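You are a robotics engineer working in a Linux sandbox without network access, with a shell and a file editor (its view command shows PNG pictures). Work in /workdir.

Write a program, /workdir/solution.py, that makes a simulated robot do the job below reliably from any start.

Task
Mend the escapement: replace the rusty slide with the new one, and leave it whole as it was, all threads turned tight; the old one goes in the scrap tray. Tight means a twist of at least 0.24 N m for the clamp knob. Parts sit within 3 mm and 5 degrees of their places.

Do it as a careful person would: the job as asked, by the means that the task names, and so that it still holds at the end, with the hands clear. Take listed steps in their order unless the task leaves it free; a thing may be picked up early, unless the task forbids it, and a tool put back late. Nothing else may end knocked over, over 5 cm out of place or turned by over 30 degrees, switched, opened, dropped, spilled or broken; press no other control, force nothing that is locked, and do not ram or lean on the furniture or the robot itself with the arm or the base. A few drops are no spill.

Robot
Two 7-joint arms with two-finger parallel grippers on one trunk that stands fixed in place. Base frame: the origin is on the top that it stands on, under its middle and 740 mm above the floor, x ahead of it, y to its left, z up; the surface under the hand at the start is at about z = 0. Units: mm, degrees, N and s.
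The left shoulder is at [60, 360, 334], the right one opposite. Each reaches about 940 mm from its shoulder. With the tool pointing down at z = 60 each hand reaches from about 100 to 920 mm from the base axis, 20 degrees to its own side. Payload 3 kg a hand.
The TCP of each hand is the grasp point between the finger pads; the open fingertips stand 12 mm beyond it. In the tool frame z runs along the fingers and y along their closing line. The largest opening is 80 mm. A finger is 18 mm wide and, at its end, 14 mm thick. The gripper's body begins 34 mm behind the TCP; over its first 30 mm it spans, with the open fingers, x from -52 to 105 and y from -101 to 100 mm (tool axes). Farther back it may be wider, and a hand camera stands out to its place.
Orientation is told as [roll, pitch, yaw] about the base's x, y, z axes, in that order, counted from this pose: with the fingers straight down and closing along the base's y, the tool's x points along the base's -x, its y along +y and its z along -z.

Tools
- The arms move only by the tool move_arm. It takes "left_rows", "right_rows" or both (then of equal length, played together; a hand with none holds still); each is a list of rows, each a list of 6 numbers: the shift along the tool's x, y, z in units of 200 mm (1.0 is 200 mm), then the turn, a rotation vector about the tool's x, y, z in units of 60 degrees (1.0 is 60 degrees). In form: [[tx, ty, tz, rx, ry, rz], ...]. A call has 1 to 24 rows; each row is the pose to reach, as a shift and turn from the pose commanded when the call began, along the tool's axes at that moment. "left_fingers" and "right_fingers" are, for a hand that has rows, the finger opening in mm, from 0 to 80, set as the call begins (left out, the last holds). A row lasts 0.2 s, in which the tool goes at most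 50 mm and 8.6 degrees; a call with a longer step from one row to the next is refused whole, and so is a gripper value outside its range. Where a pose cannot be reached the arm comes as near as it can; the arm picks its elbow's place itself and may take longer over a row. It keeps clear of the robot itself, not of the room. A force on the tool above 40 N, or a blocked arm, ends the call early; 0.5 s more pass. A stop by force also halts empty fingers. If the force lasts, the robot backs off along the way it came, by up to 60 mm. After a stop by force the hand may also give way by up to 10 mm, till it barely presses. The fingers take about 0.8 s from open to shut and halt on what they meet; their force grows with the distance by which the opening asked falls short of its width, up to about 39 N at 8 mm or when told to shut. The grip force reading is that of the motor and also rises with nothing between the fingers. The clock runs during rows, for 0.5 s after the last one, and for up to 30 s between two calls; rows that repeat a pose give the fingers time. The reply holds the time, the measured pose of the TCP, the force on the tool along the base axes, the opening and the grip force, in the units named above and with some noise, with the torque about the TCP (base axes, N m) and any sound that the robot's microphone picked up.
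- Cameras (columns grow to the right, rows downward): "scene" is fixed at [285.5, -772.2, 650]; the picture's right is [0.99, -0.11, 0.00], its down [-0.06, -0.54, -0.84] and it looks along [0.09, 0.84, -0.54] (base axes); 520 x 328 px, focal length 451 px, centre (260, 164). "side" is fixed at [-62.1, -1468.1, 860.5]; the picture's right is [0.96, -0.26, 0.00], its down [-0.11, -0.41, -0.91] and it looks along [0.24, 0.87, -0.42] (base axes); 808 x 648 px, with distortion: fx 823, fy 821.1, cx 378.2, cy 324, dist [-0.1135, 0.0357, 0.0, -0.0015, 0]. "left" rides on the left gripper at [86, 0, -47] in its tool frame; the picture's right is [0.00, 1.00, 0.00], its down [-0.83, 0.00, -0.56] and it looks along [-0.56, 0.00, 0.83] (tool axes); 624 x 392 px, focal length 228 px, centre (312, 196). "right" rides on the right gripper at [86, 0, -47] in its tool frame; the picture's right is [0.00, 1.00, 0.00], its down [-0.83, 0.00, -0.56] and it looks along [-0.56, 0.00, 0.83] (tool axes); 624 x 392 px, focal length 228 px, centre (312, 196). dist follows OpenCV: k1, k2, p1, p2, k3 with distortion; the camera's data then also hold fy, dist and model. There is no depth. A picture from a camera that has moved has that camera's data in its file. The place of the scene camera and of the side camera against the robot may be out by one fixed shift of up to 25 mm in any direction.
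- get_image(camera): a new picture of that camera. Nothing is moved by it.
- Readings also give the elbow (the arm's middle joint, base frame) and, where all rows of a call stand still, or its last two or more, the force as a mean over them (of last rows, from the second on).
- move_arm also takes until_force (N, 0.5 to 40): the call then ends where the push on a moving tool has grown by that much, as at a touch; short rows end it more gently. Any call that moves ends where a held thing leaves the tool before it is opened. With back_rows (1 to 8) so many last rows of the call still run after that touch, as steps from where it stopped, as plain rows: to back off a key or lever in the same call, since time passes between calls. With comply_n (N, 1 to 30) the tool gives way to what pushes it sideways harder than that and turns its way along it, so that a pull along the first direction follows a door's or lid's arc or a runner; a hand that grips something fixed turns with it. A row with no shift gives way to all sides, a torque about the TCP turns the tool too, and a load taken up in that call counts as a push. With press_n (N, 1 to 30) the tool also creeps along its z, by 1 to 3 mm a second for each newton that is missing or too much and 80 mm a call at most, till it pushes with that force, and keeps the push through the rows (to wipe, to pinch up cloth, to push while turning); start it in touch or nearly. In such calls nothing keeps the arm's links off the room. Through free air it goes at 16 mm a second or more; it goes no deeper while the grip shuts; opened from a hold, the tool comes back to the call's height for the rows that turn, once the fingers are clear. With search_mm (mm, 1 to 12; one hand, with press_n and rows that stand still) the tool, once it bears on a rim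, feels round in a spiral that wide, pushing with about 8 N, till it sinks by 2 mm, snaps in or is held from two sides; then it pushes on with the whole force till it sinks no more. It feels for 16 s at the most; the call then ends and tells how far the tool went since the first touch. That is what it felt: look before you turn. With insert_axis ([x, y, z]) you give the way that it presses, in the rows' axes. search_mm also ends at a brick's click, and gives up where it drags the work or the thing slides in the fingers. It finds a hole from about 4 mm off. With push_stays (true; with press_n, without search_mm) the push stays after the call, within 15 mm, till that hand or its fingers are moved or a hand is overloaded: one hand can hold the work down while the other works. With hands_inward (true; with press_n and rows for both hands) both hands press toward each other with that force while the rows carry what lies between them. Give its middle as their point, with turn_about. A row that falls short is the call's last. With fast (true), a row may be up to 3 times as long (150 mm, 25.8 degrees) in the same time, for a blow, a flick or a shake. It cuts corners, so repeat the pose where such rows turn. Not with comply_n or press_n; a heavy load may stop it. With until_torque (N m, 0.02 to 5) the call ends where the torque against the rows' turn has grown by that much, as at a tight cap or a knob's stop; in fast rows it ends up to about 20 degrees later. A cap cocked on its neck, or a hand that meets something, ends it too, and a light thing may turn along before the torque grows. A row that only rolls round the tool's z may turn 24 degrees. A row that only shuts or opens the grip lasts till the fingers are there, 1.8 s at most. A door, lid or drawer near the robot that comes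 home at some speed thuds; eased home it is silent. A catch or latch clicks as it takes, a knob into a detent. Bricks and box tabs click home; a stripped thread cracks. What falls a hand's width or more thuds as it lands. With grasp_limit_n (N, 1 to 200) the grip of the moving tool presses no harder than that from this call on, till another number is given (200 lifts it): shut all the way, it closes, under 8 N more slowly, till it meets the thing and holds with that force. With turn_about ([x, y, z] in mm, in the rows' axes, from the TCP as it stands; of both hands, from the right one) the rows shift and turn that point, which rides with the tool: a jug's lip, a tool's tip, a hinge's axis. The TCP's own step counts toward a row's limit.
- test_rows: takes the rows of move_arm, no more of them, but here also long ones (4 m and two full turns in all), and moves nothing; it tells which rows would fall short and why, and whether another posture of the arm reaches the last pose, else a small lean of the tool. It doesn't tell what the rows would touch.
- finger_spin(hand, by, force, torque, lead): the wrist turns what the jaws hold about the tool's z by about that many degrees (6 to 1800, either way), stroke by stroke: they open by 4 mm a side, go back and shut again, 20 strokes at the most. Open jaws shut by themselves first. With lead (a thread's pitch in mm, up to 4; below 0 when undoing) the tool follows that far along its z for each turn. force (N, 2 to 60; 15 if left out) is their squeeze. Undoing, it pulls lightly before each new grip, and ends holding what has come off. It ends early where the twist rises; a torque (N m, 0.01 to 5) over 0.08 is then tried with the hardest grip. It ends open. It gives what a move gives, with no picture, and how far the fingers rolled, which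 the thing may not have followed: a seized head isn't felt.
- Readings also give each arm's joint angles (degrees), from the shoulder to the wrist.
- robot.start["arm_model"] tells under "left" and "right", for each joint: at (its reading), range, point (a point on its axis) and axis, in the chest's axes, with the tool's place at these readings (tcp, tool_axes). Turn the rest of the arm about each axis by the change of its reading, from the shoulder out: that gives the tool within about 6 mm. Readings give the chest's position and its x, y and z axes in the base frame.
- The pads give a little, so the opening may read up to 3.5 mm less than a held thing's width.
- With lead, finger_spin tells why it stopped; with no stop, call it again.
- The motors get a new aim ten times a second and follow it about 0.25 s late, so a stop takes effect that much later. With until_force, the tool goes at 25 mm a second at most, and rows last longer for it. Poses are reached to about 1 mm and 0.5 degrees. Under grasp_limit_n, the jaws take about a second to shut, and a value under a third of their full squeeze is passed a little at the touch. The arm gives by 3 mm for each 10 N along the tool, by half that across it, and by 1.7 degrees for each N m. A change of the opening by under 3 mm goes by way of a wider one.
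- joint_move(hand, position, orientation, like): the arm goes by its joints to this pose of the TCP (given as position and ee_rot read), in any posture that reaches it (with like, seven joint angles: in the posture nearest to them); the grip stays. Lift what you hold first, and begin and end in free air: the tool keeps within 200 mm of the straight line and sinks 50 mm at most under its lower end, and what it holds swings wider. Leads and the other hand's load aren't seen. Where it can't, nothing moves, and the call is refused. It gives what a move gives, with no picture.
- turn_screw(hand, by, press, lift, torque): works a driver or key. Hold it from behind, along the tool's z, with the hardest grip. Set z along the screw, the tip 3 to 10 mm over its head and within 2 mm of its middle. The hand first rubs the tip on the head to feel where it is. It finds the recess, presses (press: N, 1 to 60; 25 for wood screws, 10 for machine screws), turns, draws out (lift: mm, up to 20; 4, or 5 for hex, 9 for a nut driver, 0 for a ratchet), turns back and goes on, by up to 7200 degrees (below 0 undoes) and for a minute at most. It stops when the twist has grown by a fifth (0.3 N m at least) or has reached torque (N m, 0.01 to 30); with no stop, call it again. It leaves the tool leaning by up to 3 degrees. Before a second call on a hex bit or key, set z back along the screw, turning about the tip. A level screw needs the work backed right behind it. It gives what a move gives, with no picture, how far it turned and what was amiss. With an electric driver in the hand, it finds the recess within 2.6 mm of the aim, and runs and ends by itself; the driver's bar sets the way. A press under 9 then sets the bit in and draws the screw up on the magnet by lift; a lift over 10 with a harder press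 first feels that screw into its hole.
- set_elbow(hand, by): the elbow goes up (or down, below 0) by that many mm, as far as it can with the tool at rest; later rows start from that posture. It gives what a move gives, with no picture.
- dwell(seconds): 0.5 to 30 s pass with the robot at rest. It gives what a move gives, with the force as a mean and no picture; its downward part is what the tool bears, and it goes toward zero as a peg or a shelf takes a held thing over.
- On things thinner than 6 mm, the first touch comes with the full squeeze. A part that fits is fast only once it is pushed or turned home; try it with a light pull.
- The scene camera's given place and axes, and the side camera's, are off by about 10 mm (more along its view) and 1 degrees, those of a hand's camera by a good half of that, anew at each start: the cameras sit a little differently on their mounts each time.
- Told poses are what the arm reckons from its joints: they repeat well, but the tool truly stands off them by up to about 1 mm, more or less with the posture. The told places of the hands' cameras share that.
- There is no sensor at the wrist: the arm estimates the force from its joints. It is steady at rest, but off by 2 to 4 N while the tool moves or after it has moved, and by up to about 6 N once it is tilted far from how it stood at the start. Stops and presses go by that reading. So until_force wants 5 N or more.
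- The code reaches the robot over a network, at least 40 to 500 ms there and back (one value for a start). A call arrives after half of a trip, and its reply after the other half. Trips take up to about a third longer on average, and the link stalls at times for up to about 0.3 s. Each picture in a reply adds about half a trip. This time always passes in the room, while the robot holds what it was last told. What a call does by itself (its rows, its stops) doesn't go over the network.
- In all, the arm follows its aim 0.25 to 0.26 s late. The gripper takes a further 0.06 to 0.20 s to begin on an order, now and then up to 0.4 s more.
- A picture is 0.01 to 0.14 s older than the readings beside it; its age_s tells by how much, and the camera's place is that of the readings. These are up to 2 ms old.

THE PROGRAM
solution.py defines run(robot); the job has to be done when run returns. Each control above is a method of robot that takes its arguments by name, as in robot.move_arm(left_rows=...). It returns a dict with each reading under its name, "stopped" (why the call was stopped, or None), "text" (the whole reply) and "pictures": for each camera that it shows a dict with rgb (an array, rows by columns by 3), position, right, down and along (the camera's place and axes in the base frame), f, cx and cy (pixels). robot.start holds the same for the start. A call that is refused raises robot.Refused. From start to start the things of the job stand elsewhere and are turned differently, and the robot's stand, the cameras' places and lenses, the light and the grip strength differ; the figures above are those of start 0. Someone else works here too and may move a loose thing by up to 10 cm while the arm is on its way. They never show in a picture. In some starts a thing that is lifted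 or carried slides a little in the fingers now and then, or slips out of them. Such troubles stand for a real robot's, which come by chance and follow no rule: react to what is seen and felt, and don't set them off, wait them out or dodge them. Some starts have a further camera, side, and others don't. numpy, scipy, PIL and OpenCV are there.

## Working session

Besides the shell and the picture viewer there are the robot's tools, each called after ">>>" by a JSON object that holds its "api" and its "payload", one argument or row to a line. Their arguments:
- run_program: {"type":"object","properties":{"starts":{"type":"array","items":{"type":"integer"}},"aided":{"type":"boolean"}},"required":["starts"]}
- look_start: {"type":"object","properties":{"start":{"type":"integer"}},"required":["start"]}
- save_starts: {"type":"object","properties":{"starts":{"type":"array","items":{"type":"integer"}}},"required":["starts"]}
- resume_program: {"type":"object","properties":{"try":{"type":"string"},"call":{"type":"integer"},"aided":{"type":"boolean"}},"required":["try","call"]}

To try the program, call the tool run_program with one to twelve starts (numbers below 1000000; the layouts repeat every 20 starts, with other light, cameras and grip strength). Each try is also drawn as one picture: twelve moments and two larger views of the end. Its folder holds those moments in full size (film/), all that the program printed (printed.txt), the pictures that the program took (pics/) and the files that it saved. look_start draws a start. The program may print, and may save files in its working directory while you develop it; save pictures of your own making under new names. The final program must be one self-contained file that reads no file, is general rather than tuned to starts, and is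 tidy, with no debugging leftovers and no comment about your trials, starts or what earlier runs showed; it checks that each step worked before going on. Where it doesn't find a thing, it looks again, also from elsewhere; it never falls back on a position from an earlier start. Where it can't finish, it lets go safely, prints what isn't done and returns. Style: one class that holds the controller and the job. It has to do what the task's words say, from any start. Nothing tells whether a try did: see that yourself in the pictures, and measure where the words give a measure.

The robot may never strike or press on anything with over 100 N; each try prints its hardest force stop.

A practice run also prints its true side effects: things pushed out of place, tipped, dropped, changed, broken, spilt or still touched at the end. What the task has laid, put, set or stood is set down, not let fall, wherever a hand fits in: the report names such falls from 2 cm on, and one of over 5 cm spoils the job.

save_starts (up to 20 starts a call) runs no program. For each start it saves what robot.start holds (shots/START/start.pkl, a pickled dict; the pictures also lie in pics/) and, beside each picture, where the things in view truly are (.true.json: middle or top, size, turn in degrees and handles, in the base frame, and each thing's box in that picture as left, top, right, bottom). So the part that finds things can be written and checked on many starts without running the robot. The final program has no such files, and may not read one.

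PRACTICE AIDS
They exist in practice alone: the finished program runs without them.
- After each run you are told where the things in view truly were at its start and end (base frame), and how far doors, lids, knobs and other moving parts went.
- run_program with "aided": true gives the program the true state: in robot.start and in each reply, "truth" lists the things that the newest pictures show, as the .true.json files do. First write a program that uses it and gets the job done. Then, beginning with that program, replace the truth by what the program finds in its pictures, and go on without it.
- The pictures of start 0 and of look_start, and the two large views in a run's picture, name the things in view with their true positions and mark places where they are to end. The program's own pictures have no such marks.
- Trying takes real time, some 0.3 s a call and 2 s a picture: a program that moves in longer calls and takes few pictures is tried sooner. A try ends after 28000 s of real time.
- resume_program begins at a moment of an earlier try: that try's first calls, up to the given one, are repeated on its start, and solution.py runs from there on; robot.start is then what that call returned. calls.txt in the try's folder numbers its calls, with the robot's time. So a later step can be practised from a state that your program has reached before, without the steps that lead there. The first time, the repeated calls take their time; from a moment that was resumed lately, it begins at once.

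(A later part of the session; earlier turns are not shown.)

```bash
cd /workdir && sed -n 680,1000p dev/job.py; cat dev/wrap.py; cat dev/L
```

```text
        self.see_hold()
        goal = place @ inv(self.held.pose)
        self.go(hand, raised(goal, 8), stride=25.0)
        if not self.feel(hand, raised(goal, -10), force=7):
            raise RuntimeError(f'nothing was felt under the {part.name}')
        self.feel_hold()
        self.let_go()
        self.places[part] = place
        self.rise(hand, place[2, 3] + 90)

    def carry_over(self, options, height=45.0):
        """Brings the held part over the best of these (merit, place) that the hand can reach; returns it."""
        hand = self.held.hand
        for _, place in sorted(options, key=lambda option: -option[0])[:30]:
            goal = place @ inv(self.held.pose)
            if self.reaches(hand, goal):
                self.travel(hand, raised(goal, height))
                return place
        raise RuntimeError(f'there is no place in reach for the {self.held.part.name}')

    def set_aside(self):
        """Lays the held part on a free spot from which a hand can take it to the escapement."""
        hand, part = self.held.hand, self.held.part
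        obstacles = self.obstacles(robot=True)
        options = []
        for x, y in np.mgrid[240:600:25, -420:60:25].reshape(2, -1).T:
            nearest = min([norm(pose[:2, 3] - (x, y)) for pose in self.places.values()] + [160])
            if nearest < 95 or self.polar('right', frame(x, y))[0] < 250:
                continue
            for yaw in range(0, 360, 45):
                place = frame(x, y, 0, heading(self.seat[hand]) + yaw)
                goal = place @ inv(self.held.pose)
                ease = self.comfort(hand, goal, obstacles, self.held.opening, loaded=True)
                if ease >= 0:
                    ease = min(ease, max(self.comfort(taker, place @ self.grip(part, turn), obstacles, 60)
                                         for taker, turn in self.fitting_grips(part)[:2]))
                way = norm((goal - self.aim[hand])[:2, 3]) + norm((place - self.seat[hand])[:2, 3])
                if ease >= 0:
                    options.append((8 * ease + 2 * nearest - way - abs(self.wrist_turn(hand, goal)[0]) / 2, place))
        self.put_down(self.carry_over(options))

    @staticmethod
    def fitting_grips(part):
        """The hands and their turns on a part in which they can fit it."""
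        if part is KNOB:
            return [('left', turn) for turn in range(0, 360, 60)]
        if part is COVER:
            return [('right', 180), ('right', 0), ('left', 0), ('left', 180)]
        return list(FITTING_TURN.items())

    def lift_off(self, hand, part):
        """Grips a part in the escapement and draws it straight up."""
        grip = raised(self.seat[hand], part.seat) @ self.grip(part, FITTING_TURN[hand])
        self.make_room_for(hand)
        self.travel(hand, raised(grip, 110 - grip[2, 3]), fingers=self.opening(part))
        self.go(hand, raised(grip, 20), stride=20.0)
        if self.feel(hand, grip, force=10):
            raise RuntimeError(f'the fingers were stopped on their way to the {part.name}')
        if part is COVER:
            cover, support = self.fit(COVER, [self.look(hand)], raised(self.seat[hand], COVER.seat), LYING)
            if support > WELL_SEEN:
                self.seat[hand] = raised(cover, -COVER.seat)
        self.close_on(hand, part, FITTING_TURN[hand])
        self.fitted.remove(part)
        if self.move(hand, raised(self.aim[hand], STUD_TOP + 10 - part.seat), stride=5.0, until_force=20):
            self.feel_hold()
            raise RuntimeError(f'the {part.name} does not come off')
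        self.feel_hold()

    def fetch(self, part):
        """Takes a part in a grip in which it can be fitted, by way of a free spot if need be."""
        wanted = self.fitting_grips(part)
        for _ in range(4):
            if self.pick_up(part, wanted) in wanted:
                return
            self.set_aside()
        raise RuntimeError(f'the {part.name} could not be gripped for fitting')

    def insert(self, depth):
        """Lowers the held part over the stud until its underside is down at this height."""
        hand, part = self.held.hand, self.held.part
        self.travel(hand, raised(self.seat[hand], STUD_TOP + 14) @ self.grip(part, FITTING_TURN[hand]))
        for _ in range(3):
            self.see_hold()
            spare = wrapped(-FITTING_TURN[hand] - heading(DOWN @ self.held.pose))
            hold = self.held.pose @ frame(yaw=spare if part is KNOB else 180 * round(spare / 180))
            goal = self.seat[hand] @ inv(hold)
            for gap in (7, 3):
                self.go(hand, raised(goal, STUD_TOP + gap))
            self.feel(hand, raised(goal, depth - 6))
            for searches_left in (3, 2, 1, 0):
                self.feel_hold()
                if (self.tcp(hand) @ hold)[2, 3] < depth + 2.5:
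                    return
                if searches_left:
                    self.play(hand, [self.aim[hand]] * 2, press_n=10, search_mm=4)
                    self.aim[hand] = self.tcp(hand)
            self.rise(hand, raised(goal, STUD_TOP + 14)[2, 3])
        raise RuntimeError(f'the {part.name} does not go in')

    def is_seated(self, hand, part):
        view, seat = self.look(hand), raised(self.seat[hand], part.seat)
        if part in (OLD_SLIDE, NEW_SLIDE):
            return self.markings(part, view, seat, 2)[0] > 0.45
        pose, support = self.fit(part, [view], seat, (5, 5, 5, 2, 2, 20))
        error = step_between(seat, pose)
        return support > 0.4 and norm(error[:3]) < 2.8 and norm(error[3:5 if part is KNOB else 6]) < 4

    def check_seated(self, hand, part):
        if not self.is_seated(hand, part):
            raise RuntimeError(f'the {part.name} is not seen in its place')

    # ---------------------------------------------------------------- the knob

    def over_stud(self, height, turn):
        """The left hand's pose on a knob that stands at this height."""
        return raised(self.seat['left'], height) @ self.grip(KNOB, turn)

    def roll(self, turn, lead=0.0, swing=23.0, **options):
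        """Turns the left hand about the stud to this yaw, rising by the lead for each full turn."""
        here = inv(self.over_stud(0, 0) @ DOWN) @ self.aim['left']
        angle = turn - heading(here)
        shares = np.linspace(0, angle, int(abs(angle) / swing) + 2)[1:]
        return self.play('left', [self.over_stud(here[2, 3] + lead * share / 360, heading(here) + share)
                                  for share in shares], **options)

    def see_knob(self):
        """The height and the yaw of the knob on the stud."""
        view, seat = self.look('left'), self.seat['left']
        fits = [self.fit(KNOB, [view], seat @ frame(z=THREAD_START - 3, yaw=yaw), (1, 1, 10, 0, 0, 30))
                for yaw in (-20, 0, 20)]
        pose, support = max(fits, key=lambda fit: fit[1])
        if support < WELL_SEEN:
            raise RuntimeError('the clamp knob is not seen on the stud')
        return pose[2, 3], heading(inv(seat) @ pose)

    def grip_knob(self, turn, force=200.0):
        """Turns the open hand to about this yaw and shuts it on two flats; returns the knob's height and the yaw."""
        self.roll(turn)
        height, lobes = self.see_knob()
        turn += (lobes - turn + 30) % 60 - 30
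        self.go('left', self.over_stud(height, turn), swing=15.0, stride=15.0)
        self.close_on('left', KNOB, force=force)
        return height, turn

    def knob_is_free(self):
        """Tries the held knob with a light pull."""
        start, height = self.aim['left'], self.tcp('left')[2, 3]
        self.move('left', raised(start, 4.5))
        if self.tcp('left')[2, 3] > height + 3:
            return True
        self.move('left', start)
        return False

    def unscrew_knob(self):
        self.make_room_for('left')
        self.travel('left', self.over_stud(103, 0), fingers=self.opening(KNOB))
        if self.feel('left', self.over_stud(self.see_knob()[0], 0), force=10):
            raise RuntimeError('the fingers were stopped on their way to the clamp knob')
        turn = STROKE[0]
        for _ in range(24):
            height, turn = self.grip_knob(turn)
            self.roll(turn + 180, THREAD_PITCH)
            if height > THREAD_START - 3 and self.knob_is_free():
                self.fitted.remove(KNOB)
                self.go('left', self.over_stud(STUD_TOP + 10, turn + 180), stride=6.0)
                return
            self.let_go()
            turn = STROKE[0] + (turn - STROKE[0] + 30) % 60 - 30
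        raise RuntimeError('the clamp knob does not come off')

    def tighten_knob(self):
        """Runs the knob down with a light grip, then turns it slowly until the twist is there."""
        turn, seated = STROKE[1], False
        for _ in range(30):
            height, turn = self.grip_knob(turn, force=200.0 if seated else 20.0)
            if not seated:
                lead = THREAD_PITCH + 2 * (height > THREAD_START - 1)
                seated = bool(self.roll(turn - 180, lead, until_torque=0.2))
            else:
                seated = bool(self.roll(turn - 70, THREAD_PITCH, swing=3.0, until_torque=TIGHT))
                if seated:
                    self.let_go()
                    return
            self.let_go()
            turn = STROKE[1] + (turn - STROKE[1] + 30) % 60 - 30
        raise RuntimeError('the clamp knob does not come tight')

    # ---------------------------------------------------------------- the job

    def take_off_knob(self):
        if KNOB in self.fitted:
            self.unscrew_knob()
            self.set_aside()
        elif KNOB not in self.places:
            self.search(KNOB)

    def take_off_cover(self):
        if COVER in self.fitted:
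            self.lift_off('right', COVER)
            self.set_aside()
        elif COVER not in self.places:
            self.search(COVER)

    def tray_places(self):
        """Places for the held slide inside the tray, each with its merit."""
        hand, obstacles = self.held.hand, self.obstacles(TRAY, robot=True)
        outline = [(x, y, 0) for x, y in rectangle(76, 24) + rectangle(20, self.held.opening + 30)]
        options = []
        for x, y, yaw in np.mgrid[-30:31:15, -8:9:8, 0:360:30].reshape(3, -1).T:
            inside = frame(x, y, TRAY_FLOOR, yaw)
            room = (np.array(TRAY.size[:2]) / 2 - 6 - abs(placed(inside, outline)[:, :2])).min()
            place = self.places[TRAY] @ inside
            goal = place @ inv(self.held.pose)
            if room > 3:
                ease = self.comfort(hand, goal, obstacles, self.held.opening)
                options.append((ease + room - abs(self.wrist_turn(hand, goal)[0]) / 20, place))
        return options

    def scrap_old_slide(self):
        if OLD_SLIDE in self.fitted:
            self.lift_off('right', OLD_SLIDE)
        else:
            self.pick_up(OLD_SLIDE, [('right', 0), ('right', 180)])
        for _ in range(4):
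            place = self.carry_over(self.tray_places(), LOOK_HEIGHT)
            if self.still_there(self.held.hand, TRAY):
                self.put_down(place)
                return
        raise RuntimeError('the scrap tray was not found where it was seen')

    def fit_in(self, part):
        self.fetch(part)
        hand = self.held.hand
        self.insert(THREAD_START if part is KNOB else part.seat)
        self.let_go()
        self.fitted.add(part)
        if part is not KNOB:
            self.rise(hand, 130)
            self.check_seated(hand, part)

    def fit_new_slide(self):
        self.fit_in(NEW_SLIDE)

    def fit_cover(self):
        self.fit_in(COVER)

    def fit_knob(self):
        self.fit_in(KNOB)
        self.tighten_knob()
        self.rise('left', 130)
        for part in (COVER, KNOB):
            self.check_seated('left', part)

    def recover(self):
        """Frees the hands after a step that went wrong."""
        if self.held:
            hand = self.held.hand
            if self.state[hand + '_opening'] < self.held.width - 5:
                part = self.held.part
                self.let_go()
                self.travel(hand, self.seat[hand] @ frame(z=130, yaw=FITTING_TURN[hand]) @ DOWN)
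                if self.is_seated(hand, part):
                    self.fitted.add(part)
            else:
                self.set_aside()
        for hand in HANDS:
            self.rise(hand, 150)

    def run(self):
        steps = [self.survey, self.take_off_knob, self.take_off_cover, self.scrap_old_slide,
                 self.fit_new_slide, self.fit_cover, self.fit_knob]
        for step in steps:
            for _ in range(3):
                try:
                    step()
                    break
                except RuntimeError as trouble:
                    print(trouble)
                    self.recover()
            else:
                return
        self.rise('left', 300)
        print('The escapement is mended.')


def run(robot):
    EscapementRepair(robot).run()


# ======== dev wrapper (not part of the final program)
import pickle as _pk, time as _tm, traceback as _tb
_LOG = open('log.txt', 'w')
def _fmt(a):
    if isinstance(a, Part): return a.name
    if isinstance(a, np.ndarray) and a.shape == (4, 4):
        R = a[:3, :3] if a[2, 2] > 0 else a[:3, :3] @ DOWN[:3, :3]
        return '<%.1f %.1f %.1f|%.1f %.1f %.1f%s>' % (*a[:3, 3], *Rotation.from_matrix(R).as_euler('xyz', degrees=True), '' if a[2, 2] > 0 else ' v')
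    if isinstance(a, SimpleNamespace): return 'view%s' % getattr(a, 'n', '')
    if isinstance(a, (list, tuple)): return '[' + ','.join(_fmt(x) for x in a[:5]) + (']' if len(a) <= 5 else '..]')
    if isinstance(a, (float, np.floating)): return '%.2f' % a
    if isinstance(a, np.ndarray): return str(np.round(a, 1).tolist()) if a.size < 8 else 'arr%s' % (a.shape,)
    return str(a)[:70]
class _Proxy:
    def __init__(s, r): s._r = r; s.start = r.start; s.Refused = r.Refused; s.n = 0; s.t = 0; s.depth = 0; s.truth = None; s.npic = 0
    def log(s, *a): print('%5.0f' % s.t, ' ' * s.depth + ' '.join(str(x) for x in a), file=_LOG, flush=True)
    def __getattr__(s, name):
        def f(**kw):
            rep = getattr(s._r, name)(**kw); s.n += 1
            s.t = rep.get('t', s.t)
            h = kw.get('hand') or ('left' if 'left_rows' in kw else 'right')
            if name == 'get_image':
                s.npic += 1
                s.last_pic = rep['pictures'][kw['camera']]
                if rep.get('truth'): s.truth = {t['name']: t for t in rep['truth'] if 'centre' in t}; s.log('   truth', [(k[:5], t['centre'], t['yaw'], t['tilt']) for k, t in s.truth.items() if k != 'leaflet'])
            elif name == 'test_rows':
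                s.log('#%d test' % s.n, h, rep['text'][:260].replace('\n', ' '))
            else:
                extra = [l for l in rep['text'].split('\n') if not l.startswith(('left', 'right', 'chest', 't:', 'stop', 'head', 'truth'))]
                s.log('#%d' % s.n, h[0].upper(), len(kw.get(h + '_rows', [])), {k: v for k, v in kw.items() if not k.endswith('rows')} or '', rep[h + '_position'], rep[h + '_ee_rot'], 'F', rep[h + '_force'], 'Tz', rep[h + '_ft_torque'][2], 'op', rep[h + '_opening'], rep[h + '_gripper_force'], 'j', [round(j) for j in rep[h + '_joint angles']], ('STOP ' + rep['stopped'][:110]) if rep.get('stopped') else '', extra or '')
            return rep
        return f
_QUIET = {'tcp', 'rows', 'play', 'move', 'polar', 'wrist_turn', 'obstacles', 'clearance', 'route', 'reaches', 'comfort', 'told_pose', 'camera', 'project', 'back_project', 'sample', 'blobs', 'off_outline', 'support', 'grip', 'opening', 'over_stud', 'feel_hold', 'set_fingers', 'make_room_for', 'look', 'rise', 'roll', 'oriented', 'go', 'markings', 'resting', 'hidden'}
def _wrap(name, fn):
    def g(self, *a, **k):
        px = self.robot
        if name == 'fit':
            t = _tm.process_time(); r = fn(self, *a, **k); px.log('fit', _fmt(a[0]), _fmt(a[1]), _fmt(a[2]), '->', _fmt(r), '%.1fs' % (_tm.process_time() - t)); return r
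        px.log('>', name, *[_fmt(x) for x in a], k or ''); px.depth += 1
        try: r = fn(self, *a, **k)
        except Exception as e:
            px.depth -= 1
            if not getattr(e, '_seen', 0): px.log('!! raised in', name, repr(e)); e._seen = 1
            raise
        px.depth -= 1
        if name == 'see_hold': px.log('< hold', _fmt(DOWN @ self.held.pose))
        elif name == 'calibrate': px.log('< calib', np.round(step_between(np.eye(4), self.camera_error[a[0]]), 2), _fmt(self.seat[a[0]]))
        elif name == 'map_leaflet': px.log('< leaflet', np.round(self.leaflet[[0, -1]]).tolist() if len(self.leaflet) else None)
        elif r is not None: px.log('<', name, _fmt(r))
        return r
    return g
for _n, _f in list(vars(EscapementRepair).items()):
    if callable(_f) and not isinstance(_f, staticmethod) and not _n.startswith('_') and _n not in _QUIET:
        setattr(EscapementRepair, _n, _wrap(_n, _f))
_look = EscapementRepair.look
def _look2(self, hand):
    v = _look(self, hand); px = self.robot; v.n = px.n
    _pk.dump({'pic': {k: x for k, x in px.last_pic.items() if k != 'rgb'}, 'hand': hand, 'err': self.camera_error[hand], 'mount': self.mount.get(hand), 'tool': self.tcp(hand), 'leaflet': self.leaflet, 'fitted': [p.name for p in self.fitted], 'errs': self.camera_error, 'mounts': self.mount, 'held2': self.held and {**vars(self.held), 'part': self.held.part.name}, 'seat': self.seat, 'places': {p.name: x for p, x in self.places.items()}, 'truth': px.truth, 'held': self.held and (self.held.part.name, self.held.pose), 'png': cv2.imencode('.png', np.ascontiguousarray(px.last_pic['rgb'][:, :, ::-1]))[1]}, open('v%03d.pkl' % v.n, 'wb'))
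    return v
EscapementRepair.look = _look2
def _restore(J, d):
    P = {p.name: p for p in (KNOB, COVER, OLD_SLIDE, NEW_SLIDE, TRAY)}
    J.seat = d['seat']; J.places = {P[k]: x for k, x in d['places'].items()}
    J.camera_error.update(d.get('errs', {d['hand']: d['err']})); J.mount.update(d.get('mounts', {d['hand']: d['mount']}))
    if 'leaflet' in d: J.leaflet = d['leaflet']; J.fitted = {P[k] for k in d['fitted']}
    if d.get('held2'): J.held = SimpleNamespace(**{**d['held2'], 'part': P[d['held2']['part']]})
def run(robot):
    px = _Proxy(robot)
    try:
        if '_STATE' in globals():
            px.start = {**_STATE['start'], **robot.start}; px.n = _STATE['n']
            J = EscapementRepair(px); _restore(J, _STATE); _experiment(J, px)
        else: EscapementRepair(px).run()
    except Exception:
        px.log(_tb.format_exc()); print(_tb.format_exc()[-300:])
    print('t', px.t, 'calls', px.n)
#!/bin/bash
# L run start from to [t]: compact log between sim times
awk -v a=$3 -v b=$4 '$1+0>=a && $1+0<=b' /workdir/runs/$1_start$2/log.txt | { if [ "$5" = t ]; then cat; else grep -v -e ' truth ' -e ' fit '; fi; } | grep -v -e '> let_go' -e '> close_on' -e '> see_' -e '> feel' -e '< feel' | sed "s/'grasp_limit_n'/gl/; s/'[a-z]*_fingers'/f/; s/stopped in row/r/; s/the commanded pose.*//; s/the force on the tool changed.*/force/; s/  */ /g; s/, /,/g; s/\.0,/,/g" | cut -c1-${W:-200}
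```

```bash
cd /workdir && ls runs | tail -30 && ls runs/017_start8 | grep -v pkl | head -20 && cat runs/017_start8/printed.txt && cat dev/off.py && cat dev/V.py dev/R.py dev/e1.py dev/t5.py
```

```text
008_start0
009_start0
010_start0
011_start0
012_start14
012_start21
012_start22
012_start29
012_start32
012_start36
012_start38
012_start39
013_start0
013_start1
013_start2
013_start9
014_start0
015_start0
015_start1
015_start2
015_start9
016_start9
017_start1
017_start2
017_start3
017_start4
017_start5
017_start6
017_start7
017_start8
calls.txt
film
film.png
log.txt
pics
printed.txt
solution.py
the left hand did not arrive (stopped in row 7 (left hand): the held thing left the tool; the commanded pose is now the measured one)
the cover plate does not come off
n.py", line 188, in go
    raise RuntimeError(f'the {hand} hand did not arrive ({stopped})')
RuntimeError: the right hand did not arrive (stopped in row 2 (right hand): the force on the tool passed its limit at 40 N (the readings are from after the stop); the commanded pose is now the measured one)

t 213.2 calls 139
"""offline helpers: import job with a fake robot"""
import sys, pickle, numpy as np, cv2
sys.path.insert(0, '/workdir/dev')
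from job import *
np.set_printoptions(precision=2, suppress=True, linewidth=200)
class Fake:
    def __init__(s, start): s.start = start; s.pic = None
    def get_image(s, camera): return {'pictures': {camera: s.pic}}
def mk(startpkl='/workdir/shots/0/start.pkl'):
    return EscapementRepair(Fake(pickle.load(open(startpkl, 'rb'))))
def old(J, f, hand):
    d = pickle.load(open(f, 'rb')); J.robot.pic = d['pic']; v = J.look(hand); v.rgb = d['pic']['rgb']; v.d = d; return v
def new(J, f):
    d = pickle.load(open(f, 'rb')); d['pic']['rgb'] = cv2.imdecode(d['png'], 1)[:, :, ::-1]
    J.robot.pic = d['pic']; h = d['hand']; J.camera_error[h] = d['err']; J.mount[h] = d['mount']; J.seat = d['seat']
    v = J.look(h); v.rgb = d['pic']['rgb']; v.d = d; return v
def fmt(a):
    if a is None: return 'None'
    R = a[:3, :3] if a[2, 2] > 0 else a[:3, :3] @ DOWN[:3, :3]
    return '<%.1f %.1f %.1f|%.1f %.1f %.1f>' % (*a[:3, 3], *Rotation.from_matrix(R).as_euler('xyz', degrees=True))
def draw(J, v, part, pose, sc=2):
    im = cv2.resize(np.ascontiguousarray(v.rgb[:, :, ::-1]), None, fx=sc, fy=sc, interpolation=cv2.INTER_CUBIC)
    for colour, pieces in part.solids.items():
        for e in J.blobs(v, colour):
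            for p in e: cv2.circle(im, tuple(int(t) for t in (p + .5) * sc), 0, (255, 0, 255), -1)
        if pose is not None:
            for q in pieces: cv2.polylines(im, [cv2.convexHull(((J.project(v, placed(pose, q)) + .5) * sc).astype(np.int32))], True, (0, 255, 0), 1)
    return im
def truth(s):
    import json,glob
    T={}
    for f in glob.glob(f'/workdir/shots/{s%20}/pics/*.true.json'):
        d=json.load(open(f))
        for t in (d if isinstance(d,list) else d['things']):
            if 'centre' in t: T[t['name']]=t
    return T
def world(s):
    J=mk(f'/workdir/shots/{s}/start.pkl'); T=truth(s)
    K=frame(*T['cover plate']['centre'][:2],0,-90); J.seat={'right':K,'left':K}
    for p in (TRAY,NEW_SLIDE):
        if p.name in T: J.places[p]=frame(*T[p.name]['centre'][:2],0,T[p.name]['yaw'])
    L=T['leaflet']; F=frame(*L['centre'][:2],0,L['yaw']+90)
    tent=roof(-100,104,-218,222,0); tent[:,2]=np.minimum((tent[:,0]+104)*1.75,270); J.leaflet=placed(F,tent)
    return J
# V.py out cols scale run_start n... : montage of logged views
import sys,pickle,cv2,numpy as np
cols,sc=int(sys.argv[1]),float(sys.argv[2]); ims=[]
for a in sys.argv[3:]:
    if '_' in a: d=a; continue
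    im=cv2.imdecode(pickle.load(open(f'/workdir/runs/{d}/v{int(a):03d}.pkl','rb'))['png'],1)
    im=cv2.resize(im,None,fx=sc,fy=sc,interpolation=cv2.INTER_CUBIC); cv2.putText(im,d+' '+a,(3,14),0,.5,(0,255,255),1); ims.append(im)
while len(ims)%cols: ims.append(ims[0]*0)
cv2.imwrite('/workdir/v/a.png',np.vstack([np.hstack(ims[i:i+cols]) for i in range(0,len(ims),cols)]))
# R.py run_start view_no exp.py : solution.py that resumes with the state saved at that view (resume at call view_no-1)
import sys,pickle,base64,re
run,n,exp=sys.argv[1],int(sys.argv[2]),sys.argv[3]
d=pickle.load(open(f'/workdir/runs/{run}/v{n:03d}.pkl','rb')); d.pop('png')
s=int(run.split('start')[1].split('_')[0]); st=pickle.load(open(f'/workdir/shots/{s%20}/start.pkl','rb'))
d['start']={'arm_model':st['arm_model']}; d['n']=int(sys.argv[4]) if len(sys.argv)>4 else n-1
open('/workdir/solution.py','w').write(open('/workdir/dev/job.py').read()+open('/workdir/dev/wrap.py').read()+f"\nimport base64\n_STATE=_pk.loads(base64.b64decode({base64.b64encode(pickle.dumps(d))!r}))\n"+open(exp).read())
def _experiment(J,px):
    h='left'; part=NEW_SLIDE
    J.mount[h]=motion([85.8,0,-47.8,-26.8,-26.82,87.08])
    J.held=SimpleNamespace(hand=h,part=part,width=24,turn=0,pose=inv(J.grip(part)),opening=46)
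    J.see_hold()
    def trial(dx,dy,search):
        hold=J.held.pose; goal=J.seat[h]@frame(dx,dy)@inv(hold)
        for gap in (9,6,3): J.go(h,raised(goal,STUD_TOP+gap))
        a=inv(J.seat[h])@J.tcp(h)@hold
        J.feel(h,raised(goal,36))
        b=inv(J.seat[h])@J.tcp(h)@hold
        o=f'd {dx} {dy} start {a[:2,3].round(1)} end {b[:3,3].round(1)}'
        if b[2,3]>45 and search:
            t=px.t; J.play(h,[J.aim[h]]*3,press_n=12,search_mm=4); J.aim[h]=J.tcp(h)
            o+=f' search {(inv(J.seat[h])@J.tcp(h)@hold)[:3,3].round(1)} {px.t-t:.0f}s'
        print(o)
        J.move(h,raised(J.aim[h],100-b[2,3] if not search else 100-(J.tcp(h)@hold)[2,3]),stride=8); J.see_hold()
    for dx,dy in ((0,0),(0,.5),(0,1),(0,1.5),(0,2),(0,-.5),(0,-1),(1.5,1),(-1.5,1),(3,1)): trial(dx,dy,0)
    for dx,dy in ((0,0),(0,-1),(0,-2.5),(3,3)): trial(dx,dy,1)
from off import *
import time
rng=np.random.default_rng(1)
for n in (14,21,22,29,32,36,38,39):
    D=f'/workdir/runs/012_start{n}/'; J=mk(D+'start.pkl'); T=pickle.load(open(D+'truth.pkl','rb')); K=frame(*T['cover plate']['centre'][:2],0,-90)
    t=time.time()
    views=[old(J,D+f'sv{i}.pkl','right') for i in (1,0,2)]
    seat=J.find_seat(views); print(n,fmt(inv(K)@seat))
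    for h in ('left','right'):
        V=[old(J,D+f'{h}{i}.pkl',h) for i in (0,1,3,2)]
        g=K@frame(*rng.uniform(-15,15,2),63,rng.uniform(-2,2))
        c,s=J.fit(COVER,V,g,LYING,reach=50,calibrate=True); J.seat[h]=raised(c,-63)
        print('  ',h,fmt(inv(K)@c),round(s,2),step_between(np.eye(4),J.camera_error[h]))
    J.map_leaflet(views); L=T['leaflet']; F=frame(*L['centre'][:2],0,L['yaw']+90)
    q=placed(inv(F),J.leaflet); print('   leaflet',q[0],q[-1],'ridge at',q[q[:,2]>269,0].min().round(), 'stud gap', (placed(inv(F),K[None,:3,3])[0]).round())
    for part in (TRAY,NEW_SLIDE):
        if part.name not in T: continue
        S=T[part.name]; F=frame(*S['centre'][:2],0,S['yaw']); o=[]
        for v in views:
            p=J.spot(part,[v]); o.append(None if p is None else fmt(inv(F)@p).replace(' 0.0|0.0 0.0','').replace(' 0.0|0.0 -0.0','')+'%.2f'%J.support(part,v,p,2.5)+(str(J.markings(part,v,p)) if part is NEW_SLIDE else ''))
        print('  ',part.name,o)
    print('   others',[[fmt(J.spot(p,[v])) for v in views] for p in (OLD_SLIDE,KNOB,COVER)],round(time.time()-t,1))
```

```bash
cd /workdir && grep -h -B0 "left the tool" runs/01[3-7]_start*/log.txt | cut -c1-220; grep -l "left the tool" runs/01[3-7]_start*/log.txt; cat shots/0/pics/000_scene.true.json | head -60
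```

```text
  255     #135 L 3  [419.7, -150.6, 36.1] [0.0, 0.2, -134.9] F [1.5, 0.6, 0.9] Tz 0.05 op 0.0 24.2 j [20, 48, 36, 106, -43, 40, -54] STOP stopped in row 3 (left hand): the held thing left the tool; the commanded pose is 
  255    !! raised in put_down RuntimeError('the left hand did not arrive (stopped in row 3 (left hand): the held thing left the tool; the commanded pose is now the measured one)')
--
RuntimeError: the left hand did not arrive (stopped in row 3 (left hand): the held thing left the tool; the commanded pose is now the measured one)
--
  228      #138 R 24  [312.8, -41.2, 119.8] [0.0, 0.1, 90.2] F [-1.0, -0.8, -0.9] Tz -0.14 op 0.0 21.0 j [11, 2, 40, 155, -4, 23, -36] STOP stopped in row 8 (right hand): the held thing left the tool; the commanded pose 
  228     !! raised in travel RuntimeError('the right hand did not arrive (stopped in row 8 (right hand): the held thing left the tool; the commanded pose is now the measured one)')
--
  310      #192 R 17  [349.0, -125.9, 131.6] [-0.4, -0.2, 90.4] F [2.7, -2.1, -1.2] Tz 0.04 op 0.0 32.7 j [-64, 42, 91, 156, -65, 48, -7] STOP stopped in row 7 (right hand): the held thing left the tool; the commanded po
  310     !! raised in travel RuntimeError('the right hand did not arrive (stopped in row 7 (right hand): the held thing left the tool; the commanded pose is now the measured one)')
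--
  290      #189 R 22  [395.0, -163.6, 103.0] [-0.2, 0.1, 89.7] F [0.5, 1.0, 0.2] Tz 0.02 op 0.0 28.5 j [10, 3, 20, 158, -3, 19, -57] STOP stopped in row 13 (right hand): the held thing left the tool; the commanded pose i
  290     !! raised in travel RuntimeError('the right hand did not arrive (stopped in row 13 (right hand): the held thing left the tool; the commanded pose is now the measured one)')
--
  315      #206 R 18  [408.3, -173.1, 93.0] [-0.3, -0.1, 89.7] F [-0.1, -0.2, 0.4] Tz 0.0 op 0.0 25.4 j [12, 6, 16, 157, -5, 17, -58] STOP stopped in row 8 (right hand): the held thing left the tool; the commanded pose i
  315     !! raised in travel RuntimeError('the right hand did not arrive (stopped in row 8 (right hand): the held thing left the tool; the commanded pose is now the measured one)')
--
  181      #122 L 17  [333.0, -181.5, 121.4] [0.2, 0.2, -21.9] F [-0.5, 0.5, 0.3] Tz 0.0 op 0.0 25.1 j [29, 33, 36, 114, -28, 43, 59] STOP stopped in row 7 (left hand): the held thing left the tool; the commanded pose is
  181     !! raised in travel RuntimeError('the left hand did not arrive (stopped in row 7 (left hand): the held thing left the tool; the commanded pose is now the measured one)')
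runs/013_start9/log.txt
runs/015_start0/log.txt
runs/017_start4/log.txt
runs/017_start6/log.txt
runs/017_start8/log.txt
{"time_s": 0.0, "things": [{"name": "new slide", "centre": [241.0, -173.0, 10.0], "size": [76.0, 24.0, 20.0], "yaw": 3.0, "tilt": 0, "foot_top_z": [0.0, 20.0], "box": [184, 260, 226, 281]}, {"name": "cover plate", "centre": [240.0, -20.0, 68.0], "size": [116.0, 42.0, 10.0], "yaw": -90.0, "tilt": 0, "foot_top_z": [63.0, 73.0], "box": [192, 179, 213, 217]}, {"name": "clamp knob", "centre": [240.0, -20.0, 87.0], "size": [36.0, 36.0, 29.0], "yaw": -90.0, "tilt": 0, "foot_top_z": [72.0, 101.0], "box": [193, 180, 211, 198]}, {"name": "scrap tray", "top": [210.0, 260.0, 4.0], "size": [142.0, 102.0], "yaw": -90.0}, {"name": "leaflet", "centre": [447.0, 195.0, 133.0], "size": [420.0, 193.0, 265.0], "yaw": -74.0, "tilt": 0, "foot_top_z": [0.0, 265.0], "box": [224, 38, 360, 221]}, {"name": "scrap tray", "centre": [210.0, 260.0, 15.0], "size": [150.0, 110.0, 30.0], "yaw": -90.0, "tilt": 0, "foot_top_z": [0.0, 30.0], "box": [171, 132, 215, 171]}]}
```

```bash
cd /workdir && W=230 dev/L 017 8 165 215 t; echo; W=230 dev/L 017 6 278 345 t | head -70
```

```text
 166 #110 L 8 [340.3,-119.3,99.1] [0,-0.1,-31.3] F [-2.7,0,-0.7] Tz 0.01 op 35.1 36.1 j [22,29,37,125,-30,35,49] 
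 166 > knob_is_free 
 167 #111 L 1 [340.3,-119.3,99.2] [-0.1,0.1,-31.4] F [-0.7,-4.2,-10.9] Tz -0.19 op 35.1 36.2 j [22,29,37,125,-30,35,49] 
 168 #112 L 1 [340.2,-119.3,99.1] [0,0.1,-31.4] F [-2.4,0.9,-1.4] Tz -0.11 op 35.1 36.2 j [22,29,37,125,-30,35,49] 
 168 < knob_is_free False
 169 #113 L 1 {gl: 200,f: 58.0} [340.3,-119.3,99.1] [0,0.1,-31.4] F [-1.1,0.6,-1.4] Tz -0.02 op 58.0 0.1 j [22,29,37,125,-30,35,49] 
 169 > grip_knob -120.52 
 171 #114 L 8 [341.1,-119.1,98.8] [0.1,-0.4,148.4] F [-1.1,1.5,-1.0] Tz -0.09 op 58.0 0.0 j [-2,48,63,121,-59,51,-115] 
 171 truth [('new s',[433,-275,10.0],39,0),('cover',[340,-120,68.0],-90,0),('clamp',[340,-120,94.0],-90,0),('rusty',[340,-120,52.0],-90,0),('scrap',[310,160,15.0],-90,0)]
 171 fit clamp knob [view115] <340.4 -119.4 77.0|0.0 0.0 -110.8> -> [<340.6 -119.1 80.6|0.0 0.0 -90.3>,0.85] 0.1s
 171 fit clamp knob [view115] <340.4 -119.4 77.0|0.0 0.0 -90.8> -> [<340.6 -119.1 80.6|0.0 0.0 -90.3>,0.85] 0.1s
 171 fit clamp knob [view115] <340.4 -119.4 77.0|0.0 0.0 -70.8> -> [<340.6 -119.1 80.6|0.0 0.0 -90.2>,0.85] 0.1s
 171 < see_knob [80.57,0.48]
 173 #116 L 2 [340.8,-119.6,99.2] [0.1,-0.4,149.7] F [-1.2,0.9,0.9] Tz -0.01 op 58.0 0.1 j [-2,48,63,121,-59,50,-114] 
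 174 #117 L 1 {gl: 200,f: 0.0} [340.7,-119.8,99.2] [0.1,-0.4,149.7] F [-1.5,1,0.1] Tz 0.02 op 35.1 35.7 j [-2,48,63,121,-58,50,-113] 
 174 < grip_knob [80.57,-119.52]
 176 #118 L 8 [340.3,-119.5,99.6] [0,0.1,-30.4] F [-1.6,2.5,0.5] Tz -0.12 op 35.1 35.8 j [21,29,37,125,-30,36,50] 
 176 > knob_is_free 
 177 #119 L 1 [340.1,-119.7,104.7] [0,0.1,-30.5] F [-1.1,0.9,-0.6] Tz -0.25 op 35.1 35.8 j [21,28,38,125,-30,36,50] 
 177 < knob_is_free True
 178 #120 L 3 [340.3,-119.4,114.9] [0,0.1,-30.6] F [-0.2,1.9,0.3] Tz -0.27 op 35.1 35.9 j [20,27,39,125,-28,37,49] 
 178 > set_aside 
 178 > carry_over [[-164.22,<315.0 -370.0 0.0|0.0 0.0 -90.8>],[-141.72,<315.0 -370.0 0.0|0.0 0.0 -45.8>],[-148.86,<315.0 -370.0 0.0|0.0 0.0 -0.8>],[-254.22,<315.0 -370.0 0.0|0.0 0.0 89.2>],[-231.72,<315.0 -370.0 0.0|0.0 0.0 134.2>
 178 #121 test left every row is in reach
 178 > travel left <315.0 -345.0 64.0|0.0 0.0 -0.8 v> 
 181 #122 L 17 [333,-181.5,121.4] [0.2,0.2,-21.9] F [-0.5,0.5,0.3] Tz 0.0 op 0.0 25.1 j [29,33,36,114,-28,43,59] STOP r 7 (left hand): the held thing left the tool; 
 181 !! raised in travel RuntimeError('the left hand did not arrive (r 7 (left hand): the held thing left the tool; 
 181 > recover 
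 183 #123 L 1 {gl: 200,f: 58.0} [333.8,-181.4,121.4] [0.2,0.2,-22.1] F [0.2,1.8,0.0] Tz -0.14 op 57.8 0.0 j [29,33,36,114,-28,43,59] 
 183 > travel left <340.4 -119.4 130.0|0.0 0.0 -90.8 v> 
 186 #124 L 15 [341.2,-119,130.4] [0,-0.1,-91.0] F [0,0.1,-1.3] Tz -0.14 op 57.8 0.1 j [9,30,50,124,-36,41,-7] 
 186 > is_seated left clamp knob 
 186 truth [('new s',[433,-275,10.0],39,0),('cover',[340,-120,68.0],-90,0),('clamp',[340,-120,95.0],91,0),('scrap',[310,160,15.0],-90,0)]
 186 fit clamp knob [view125] <340.4 -119.4 72.5|0.0 0.0 -90.8> -> [<340.3 -120.2 79.6|-0.2 -0.6 -89.9>,1.02] 0.1s
 186 < is_seated False
 187 #126 L 2 [341.4,-118.8,149.7] [0,-0.1,-90.9] F [-1.1,0.8,-0.7] Tz -0.28 op 57.8 0.1 j [7,28,53,125,-33,43,-9] 
 188 #127 R 2 [429.7,-520.3,380.4] [-0.1,0.2,0.2] F [-0.3,1.2,1.2] Tz -0.04 op 80.0 0.0 j [-24,-27,0,139,0,68,-24] 
 188 > take_off_knob 
 188 > search clamp knob 
 188 > overview left 320 -60 
 188 > travel left <320.0 -60.0 380.0|0.0 20.0 0.0 v> {'fingers': 80}
 193 #128 L 20 {f: 80.0} [320.6,-60,380.4] [0.3,19.9,-0.1] F [-0.3,-0.1,1.1] Tz -0.18 op 79.8 0.0 j [0,-6,50,114,20,83,45] 
 193 truth [('new s',[433,-275,10.0],39,0),('cover',[340,-120,68.0],-90,0),('clamp',[340,-120,95.0],91,0),('scrap',[310,160,15.0],-90,0)]
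 193 < overview view129
 193 > spot clamp knob [view129] 
 193 fit clamp knob [view129] <360.7 -134.8 0.0|0.0 0.0 59.4> -> [<363.1 -131.8 0.0|0.0 0.0 31.3>,0.65] 0.1s
 193 fit clamp knob [view129] <360.7 -134.8 0.0|0.0 0.0 79.4> -> [<363.1 -131.8 0.0|0.0 0.0 90.4>,0.65] 0.1s
 193 fit clamp knob [view129] <360.7 -134.8 0.0|0.0 0.0 99.4> -> [<363.1 -131.8 0.0|0.0 0.0 91.1>,0.65] 0.1s
 193 < spot <363.1 -131.8 0.0|0.0 0.0 31.3>
 193 > take_off_cover 
 193 > lift_off right cover plate 
 193 > travel left <350.0 500.0 480.0|0.0 0.0 0.0 v> 
 198 #130 L 21 [350.1,500.2,479.3] [0.2,0.1,-0.2] F [-0.4,1.3,0.1] Tz -0.22 op 79.8 0.0 j [-17,-43,-6,135,-4,88,-21] 
 198 > travel right <339.4 -120.2 110.0|0.0 0.0 90.2 v> {'fingers': np.float64(64.0)}
 204 #131 R 24 {f: 64.0} [338.1,-120.7,184.3] [0,0,90.2] F [0.7,-0.4,-0.6] Tz 0.1 op 64.0 0.1 j [19,-17,24,161,12,35,-58] 
 205 #132 R 4 {f: 64.0} [338.5,-120.7,110.1] [0,-0.1,90.2] F [-0.6,-0.4,1.2] Tz 0.05 op 64.0 0.0 j [14,-2,27,162,2,19,-51] 
 206 #133 R 2 [338.5,-120.7,95.8] [0.1,0,90.1] F [-0.4,-0.6,0.7] Tz 0.01 op 64.0 0.1 j [14,2,26,162,-2,16,-48] 
 208 #134 R 6 {'until_force': 10} [339,-120.4,75.3] [0,0,90.1] F [0.1,-1.7,1.9] Tz 0.28 op 64.0 0.1 j [15,7,23,161,-12,13,-41] 
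 208 truth [('new s',[433,-275,10.0],39,0),('cover',[340,-120,68.0],-90,0),('clamp',[340,-120,95.0],91,0),('scrap',[310,160,15.0],-90,0)]
 208 fit cover plate [view135] <339.4 -120.2 63.0|0.0 0.0 -89.8> -> [<339.2 -120.3 63.0|0.0 0.0 -89.8>,0.77] 0.0s
 210 #136 R 1 {gl: 200,f: 0.0} [339.4,-120.4,75.5] [0.1,-0.1,90.1] F [-1.2,-3.5,1.8] Tz 0.12 op 41.9 35.7 j [15,7,23,161,-11,13,-41] 
 211 #137 R 7 {'until_force': 20} [339.6,-120.9,83.1] [0,-0.1,90.1] F [1.2,-1.2,-1.7] Tz 0.01 op 41.9 36.0 j [14,5,25,162,-8,14,-44] STOP r 4 (right hand): force
 211 !! raised in lift_off RuntimeError('the cover plate does not come off')
 211 > recover 
 211 > set_aside 
 211 > carry_over [[-158.44,<365.0 -420.0 0.0|0.0 0.0 -89.8>],[-180.94,<365.0 -420.0 0.0|0.0 0.0 -44.8>],[-203.44,<365.0 -420.0 0.0|0.0 0.0 0.2>],[-251.08,<365.0 -420.0 0.0|0.0 0.0 90.2>],[-225.79,<365.0 -420.0 0.0|0.0 0.0 135.2>]
 211 #138 test right every row is in reach
 211 > travel right <565.0 -170.0 58.0|0.0 0.0 90.2 v> 
 213 #139 R 18 [340.3,-121,93.0] [0,-0.3,90.2] F [-3.9,-0.4,10.0] Tz 0.12 op 34.9 34.4 j [13,3,26,162,-4,16,-47] STOP r 2 (right hand): the force on the tool passed its limit at 40 N (the readings are from after the 
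 213 !! raised in travel RuntimeError('the right hand did not arrive (r 2 (right hand): the force on the tool passed its limit at 40 N (the readings are from after the stop); 
 213 Traceback (most recent call last):

 279 #181 R 6 {f: 64.00000000000001} [515.6,-270,98.2] [0,0,89.8] F [0.9,0.7,0.1] Tz 0.0 op 63.8 0.0 j [-2,13,12,144,-6,24,-74] 
 279 > still_there right cover plate 
 279 truth [('new s',[290,-70,52.0],-90,0),('cover',[515,-270,5.0],-90,0),('clamp',[339,-270,15.0],119,0)]
 279 fit cover plate [view182] <515.8 -270.1 0.0|0.0 0.0 -90.3> -> [<515.7 -268.9 0.0|0.0 0.0 -90.2>,0.99] 0.0s
 279 < still_there True
 281 #183 R 4 [515.7,-268.5,29.7] [0,0,89.9] F [0,-0.2,2.2] Tz 0.13 op 63.8 0.0 j [2,24,8,142,-12,14,-69] 
 281 > still_there right cover plate 
 281 truth [('new s',[290,-70,52.0],-90,0),('cover',[515,-270,5.0],-90,0),('clamp',[339,-270,15.0],119,0)]
 281 fit cover plate [view184] <515.7 -268.9 0.0|0.0 0.0 -90.2> -> [<515.9 -270.1 0.0|0.0 0.0 -90.6>,0.82] 0.0s
 281 < still_there True
 282 #185 R 2 [515.7,-269.8,27.1] [0,0,89.3] F [0.4,-0.3,1.0] Tz 0.03 op 63.8 0.0 j [2,25,7,142,-12,14,-69] 
 284 #186 R 5 {'until_force': 10} [516,-270.3,13.1] [0,0,89.3] F [-8,-2.5,19.0] Tz -0.08 op 63.8 0.2 j [2,27,6,141,-13,12,-68] 
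 286 #187 R 1 {gl: 200,f: 0.0} [516,-270.4,13.1] [0,0,89.3] F [0.2,0.8,1.4] Tz -0.05 op 41.8 36.9 j [3,27,6,141,-13,12,-68] 
 287 #188 R 3 [515.6,-270.3,32.7] [0,0,89.3] F [0.2,1.7,-1.9] Tz -0.07 op 41.8 37.1 j [1,24,8,142,-12,15,-69] 
 287 < pick_up [right,180]
 287 > insert 63 
 287 > travel right <290.8 -70.1 113.0|0.0 0.0 90.0 v> 
 290 #189 R 22 [395,-163.6,103.0] [-0.2,0.1,89.7] F [0.5,1,0.2] Tz 0.02 op 0.0 28.5 j [10,3,20,158,-3,19,-57] STOP r 13 (right hand): the held thing left the tool; 
 290 !! raised in travel RuntimeError('the right hand did not arrive (r 13 (right hand): the held thing left the tool; 
 290 > recover 
 292 #190 R 1 {gl: 200,f: 64.00000000000001} [395.3,-163.8,102.9] [-0.2,0.1,89.7] F [0.2,0.6,0.7] Tz 0.01 op 64.5 0.1 j [10,3,20,158,-4,19,-57] 
 292 > travel right <290.8 -70.1 130.0|0.0 0.0 90.0 v> 
 294 #191 R 9 [291.3,-70.4,129.3] [-0.2,0.1,89.7] F [-0.1,-0.4,1.0] Tz 0.04 op 64.5 0.1 j [21,-6,32,162,7,24,-43] 
 294 > is_seated right cover plate 
 294 truth [('new s',[290,-70,52.0],-90,0),('cover',[457,-217,5.0],-90,0),('clamp',[339,-270,15.0],119,0),('rusty',[263,226,14.0],-90,0),('scrap',[260,210,15.0],-90,0)]
 294 fit cover plate [view192] <290.8 -70.1 63.0|0.0 0.0 -90.0> -> [<290.8 -69.9 63.3|0.0 0.0 -88.8>,0.02] 0.0s
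 294 < is_seated False
 295 #193 L 2 [348.3,500.8,478.5] [-0.1,0.2,0.2] F [0.4,0.9,0.5] Tz -0.06 op 58.0 0.1 j [-1,-45,-16,135,-12,89,-13] 
 296 #194 R 3 [290.4,-69.4,149.8] [-0.2,0.1,89.7] F [-0.1,-0.2,-0.3] Tz 0.03 op 64.5 0.0 j [23,-10,31,161,11,28,-46] 
 296 > fit_cover 
 296 > fit_in cover plate 
 296 > fetch cover plate 
 296 > pick_up cover plate [[right,180],[right,0],[left,0],[left,180]] 
 296 > search cover plate 
 296 > overview right 320 -200 
 296 > travel right <320.0 -200.0 380.0|0.0 20.0 0.0 v> {'fingers': 80}
 300 #195 R 17 {f: 80.0} [320.4,-200.1,379.7] [0.2,20.1,0.1] F [1.5,1.1,0.7] Tz 0.19 op 80.0 0.0 j [0,-36,21,141,17,93,13] 
 300 truth [('new s',[290,-70,52.0],-90,0),('cover',[457,-217,5.0],-90,0),('clamp',[339,-270,15.0],119,0),('rusty',[263,226,14.0],-90,0)]
 300 < overview view196
 300 > spot cover plate [view196] 
 300 fit cover plate [view196] <462.1 -217.0 0.0|0.0 0.0 90.0> -> [<462.4 -216.9 0.0|0.0 0.0 89.8>,0.94] 0.0s
 300 < spot <462.4 -216.9 0.0|0.0 0.0 89.8>
 300 > choose_grip cover plate [[right,180],[right,0],[left,0],[left,180]] 
 300 #197 test right every row is in reach
 300 < choose_grip [right,0]
 300 > travel right <462.4 -216.9 98.0|0.0 0.0 89.8 v> {'fingers': np.float64(64.0)}
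 305 #198 R 17 {f: 64.0} [463.5,-216.8,98.2] [0,0.1,90.0] F [1.3,0.1,2.5] Tz -0.07 op 64.0 0.1 j [8,8,11,151,-5,21,-67] 
 305 > still_there right cover plate 
 305 truth [('new s',[290,-70,52.0],-90,0),('cover',[457,-217,5.0],-90,0),('clamp',[339,-270,15.0],119,0)]
 305 fit cover plate [view199] <462.4 -216.9 0.0|0.0 0.0 89.8> -> [<458.0 -215.7 0.0|0.0 0.0 89.8>,0.99] 0.0s
 305 < still_there True
 307 #200 R 4 [458.8,-215.5,29.3] [0.1,0.1,90.0] F [1,2.6,2.1] Tz 0.0 op 64.0 0.2 j [12,21,6,149,-12,10,-61] 
 307 > still_there right cover plate 
 307 truth [('new s',[290,-70,52.0],-90,0),('cover',[457,-217,5.0],-90,0),('clamp',[339,-270,15.0],119,0)]
 307 fit cover plate [view201] <458.0 -215.7 0.0|0.0 0.0 89.8> -> [<458.2 -216.9 0.0|0.0 0.0 89.6>,0.84] 0.1s
 307 < still_there True
 308 #202 R 2 [458,-217,27.0] [0.1,0.1,89.5] F [1.6,2.6,2.7] Tz 0.01 op 64.0 0.1 j [12,21,5,149,-12,10,-61] 
 310 #203 R 5 {'until_force': 10} [458.1,-216.9,13.3] [0,0.1,89.5] F [2,0.4,2.4] Tz 0.07 op 64.0 0.1 j [13,24,4,148,-13,8,-60] 
 311 #204 R 1 {gl: 200,f: 0.0} [457.9,-217.2,13.3] [-0.2,-0.3,89.4] F [0.7,1.1,3.4] Tz 0.01 op 41.8 37.2 j [12,24,4,149,-13,7,-60] 
 312 #205 R 3 [458.4,-217,33.2] [-0.2,-0.3,89.4] F [3.3,0.6,-1.7] Tz 0.07 op 41.8 36.5 j [11,20,7,150,-12,10,-61] 
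 312 < pick_up [right,0]
 312 > insert 63 
 312 > travel right <290.8 -70.1 113.0|0.0 0.0 90.0 v> 
 315 #206 R 18 [408.3,-173.1,93.0] [-0.3,-0.1,89.7] F [-0.1,-0.2,0.4] Tz 0.0 op 0.0 25.4 j [12,6,16,157,-5,17,-58] STOP r 8 (right hand): the held thing left the tool; 
 315 !! raised in travel RuntimeError('the right hand did not arrive (r 8 (right hand): the held thing left the tool; 
 315 > recover 
 316 #207 R 1 {gl: 200,f: 64.0} [409.3,-173.7,93.0] [-0.3,-0.1,89.8] F [-0.3,-0.3,0.6] Tz 0.0 op 63.5 0.1 j [12,6,15,157,-5,17,-58] 
 316 > travel right <290.8 -70.1 130.0|0.0 0.0 90.0 v> 
 318 #208 R 9 [291.3,-70.9,130.3] [-0.1,-0.3,90.1] F [2.4,2,1.4] Tz 0.11 op 63.5 0.0 j [23,-6,30,162,8,23,-44] 
 318 > is_seated right cover plate 
```

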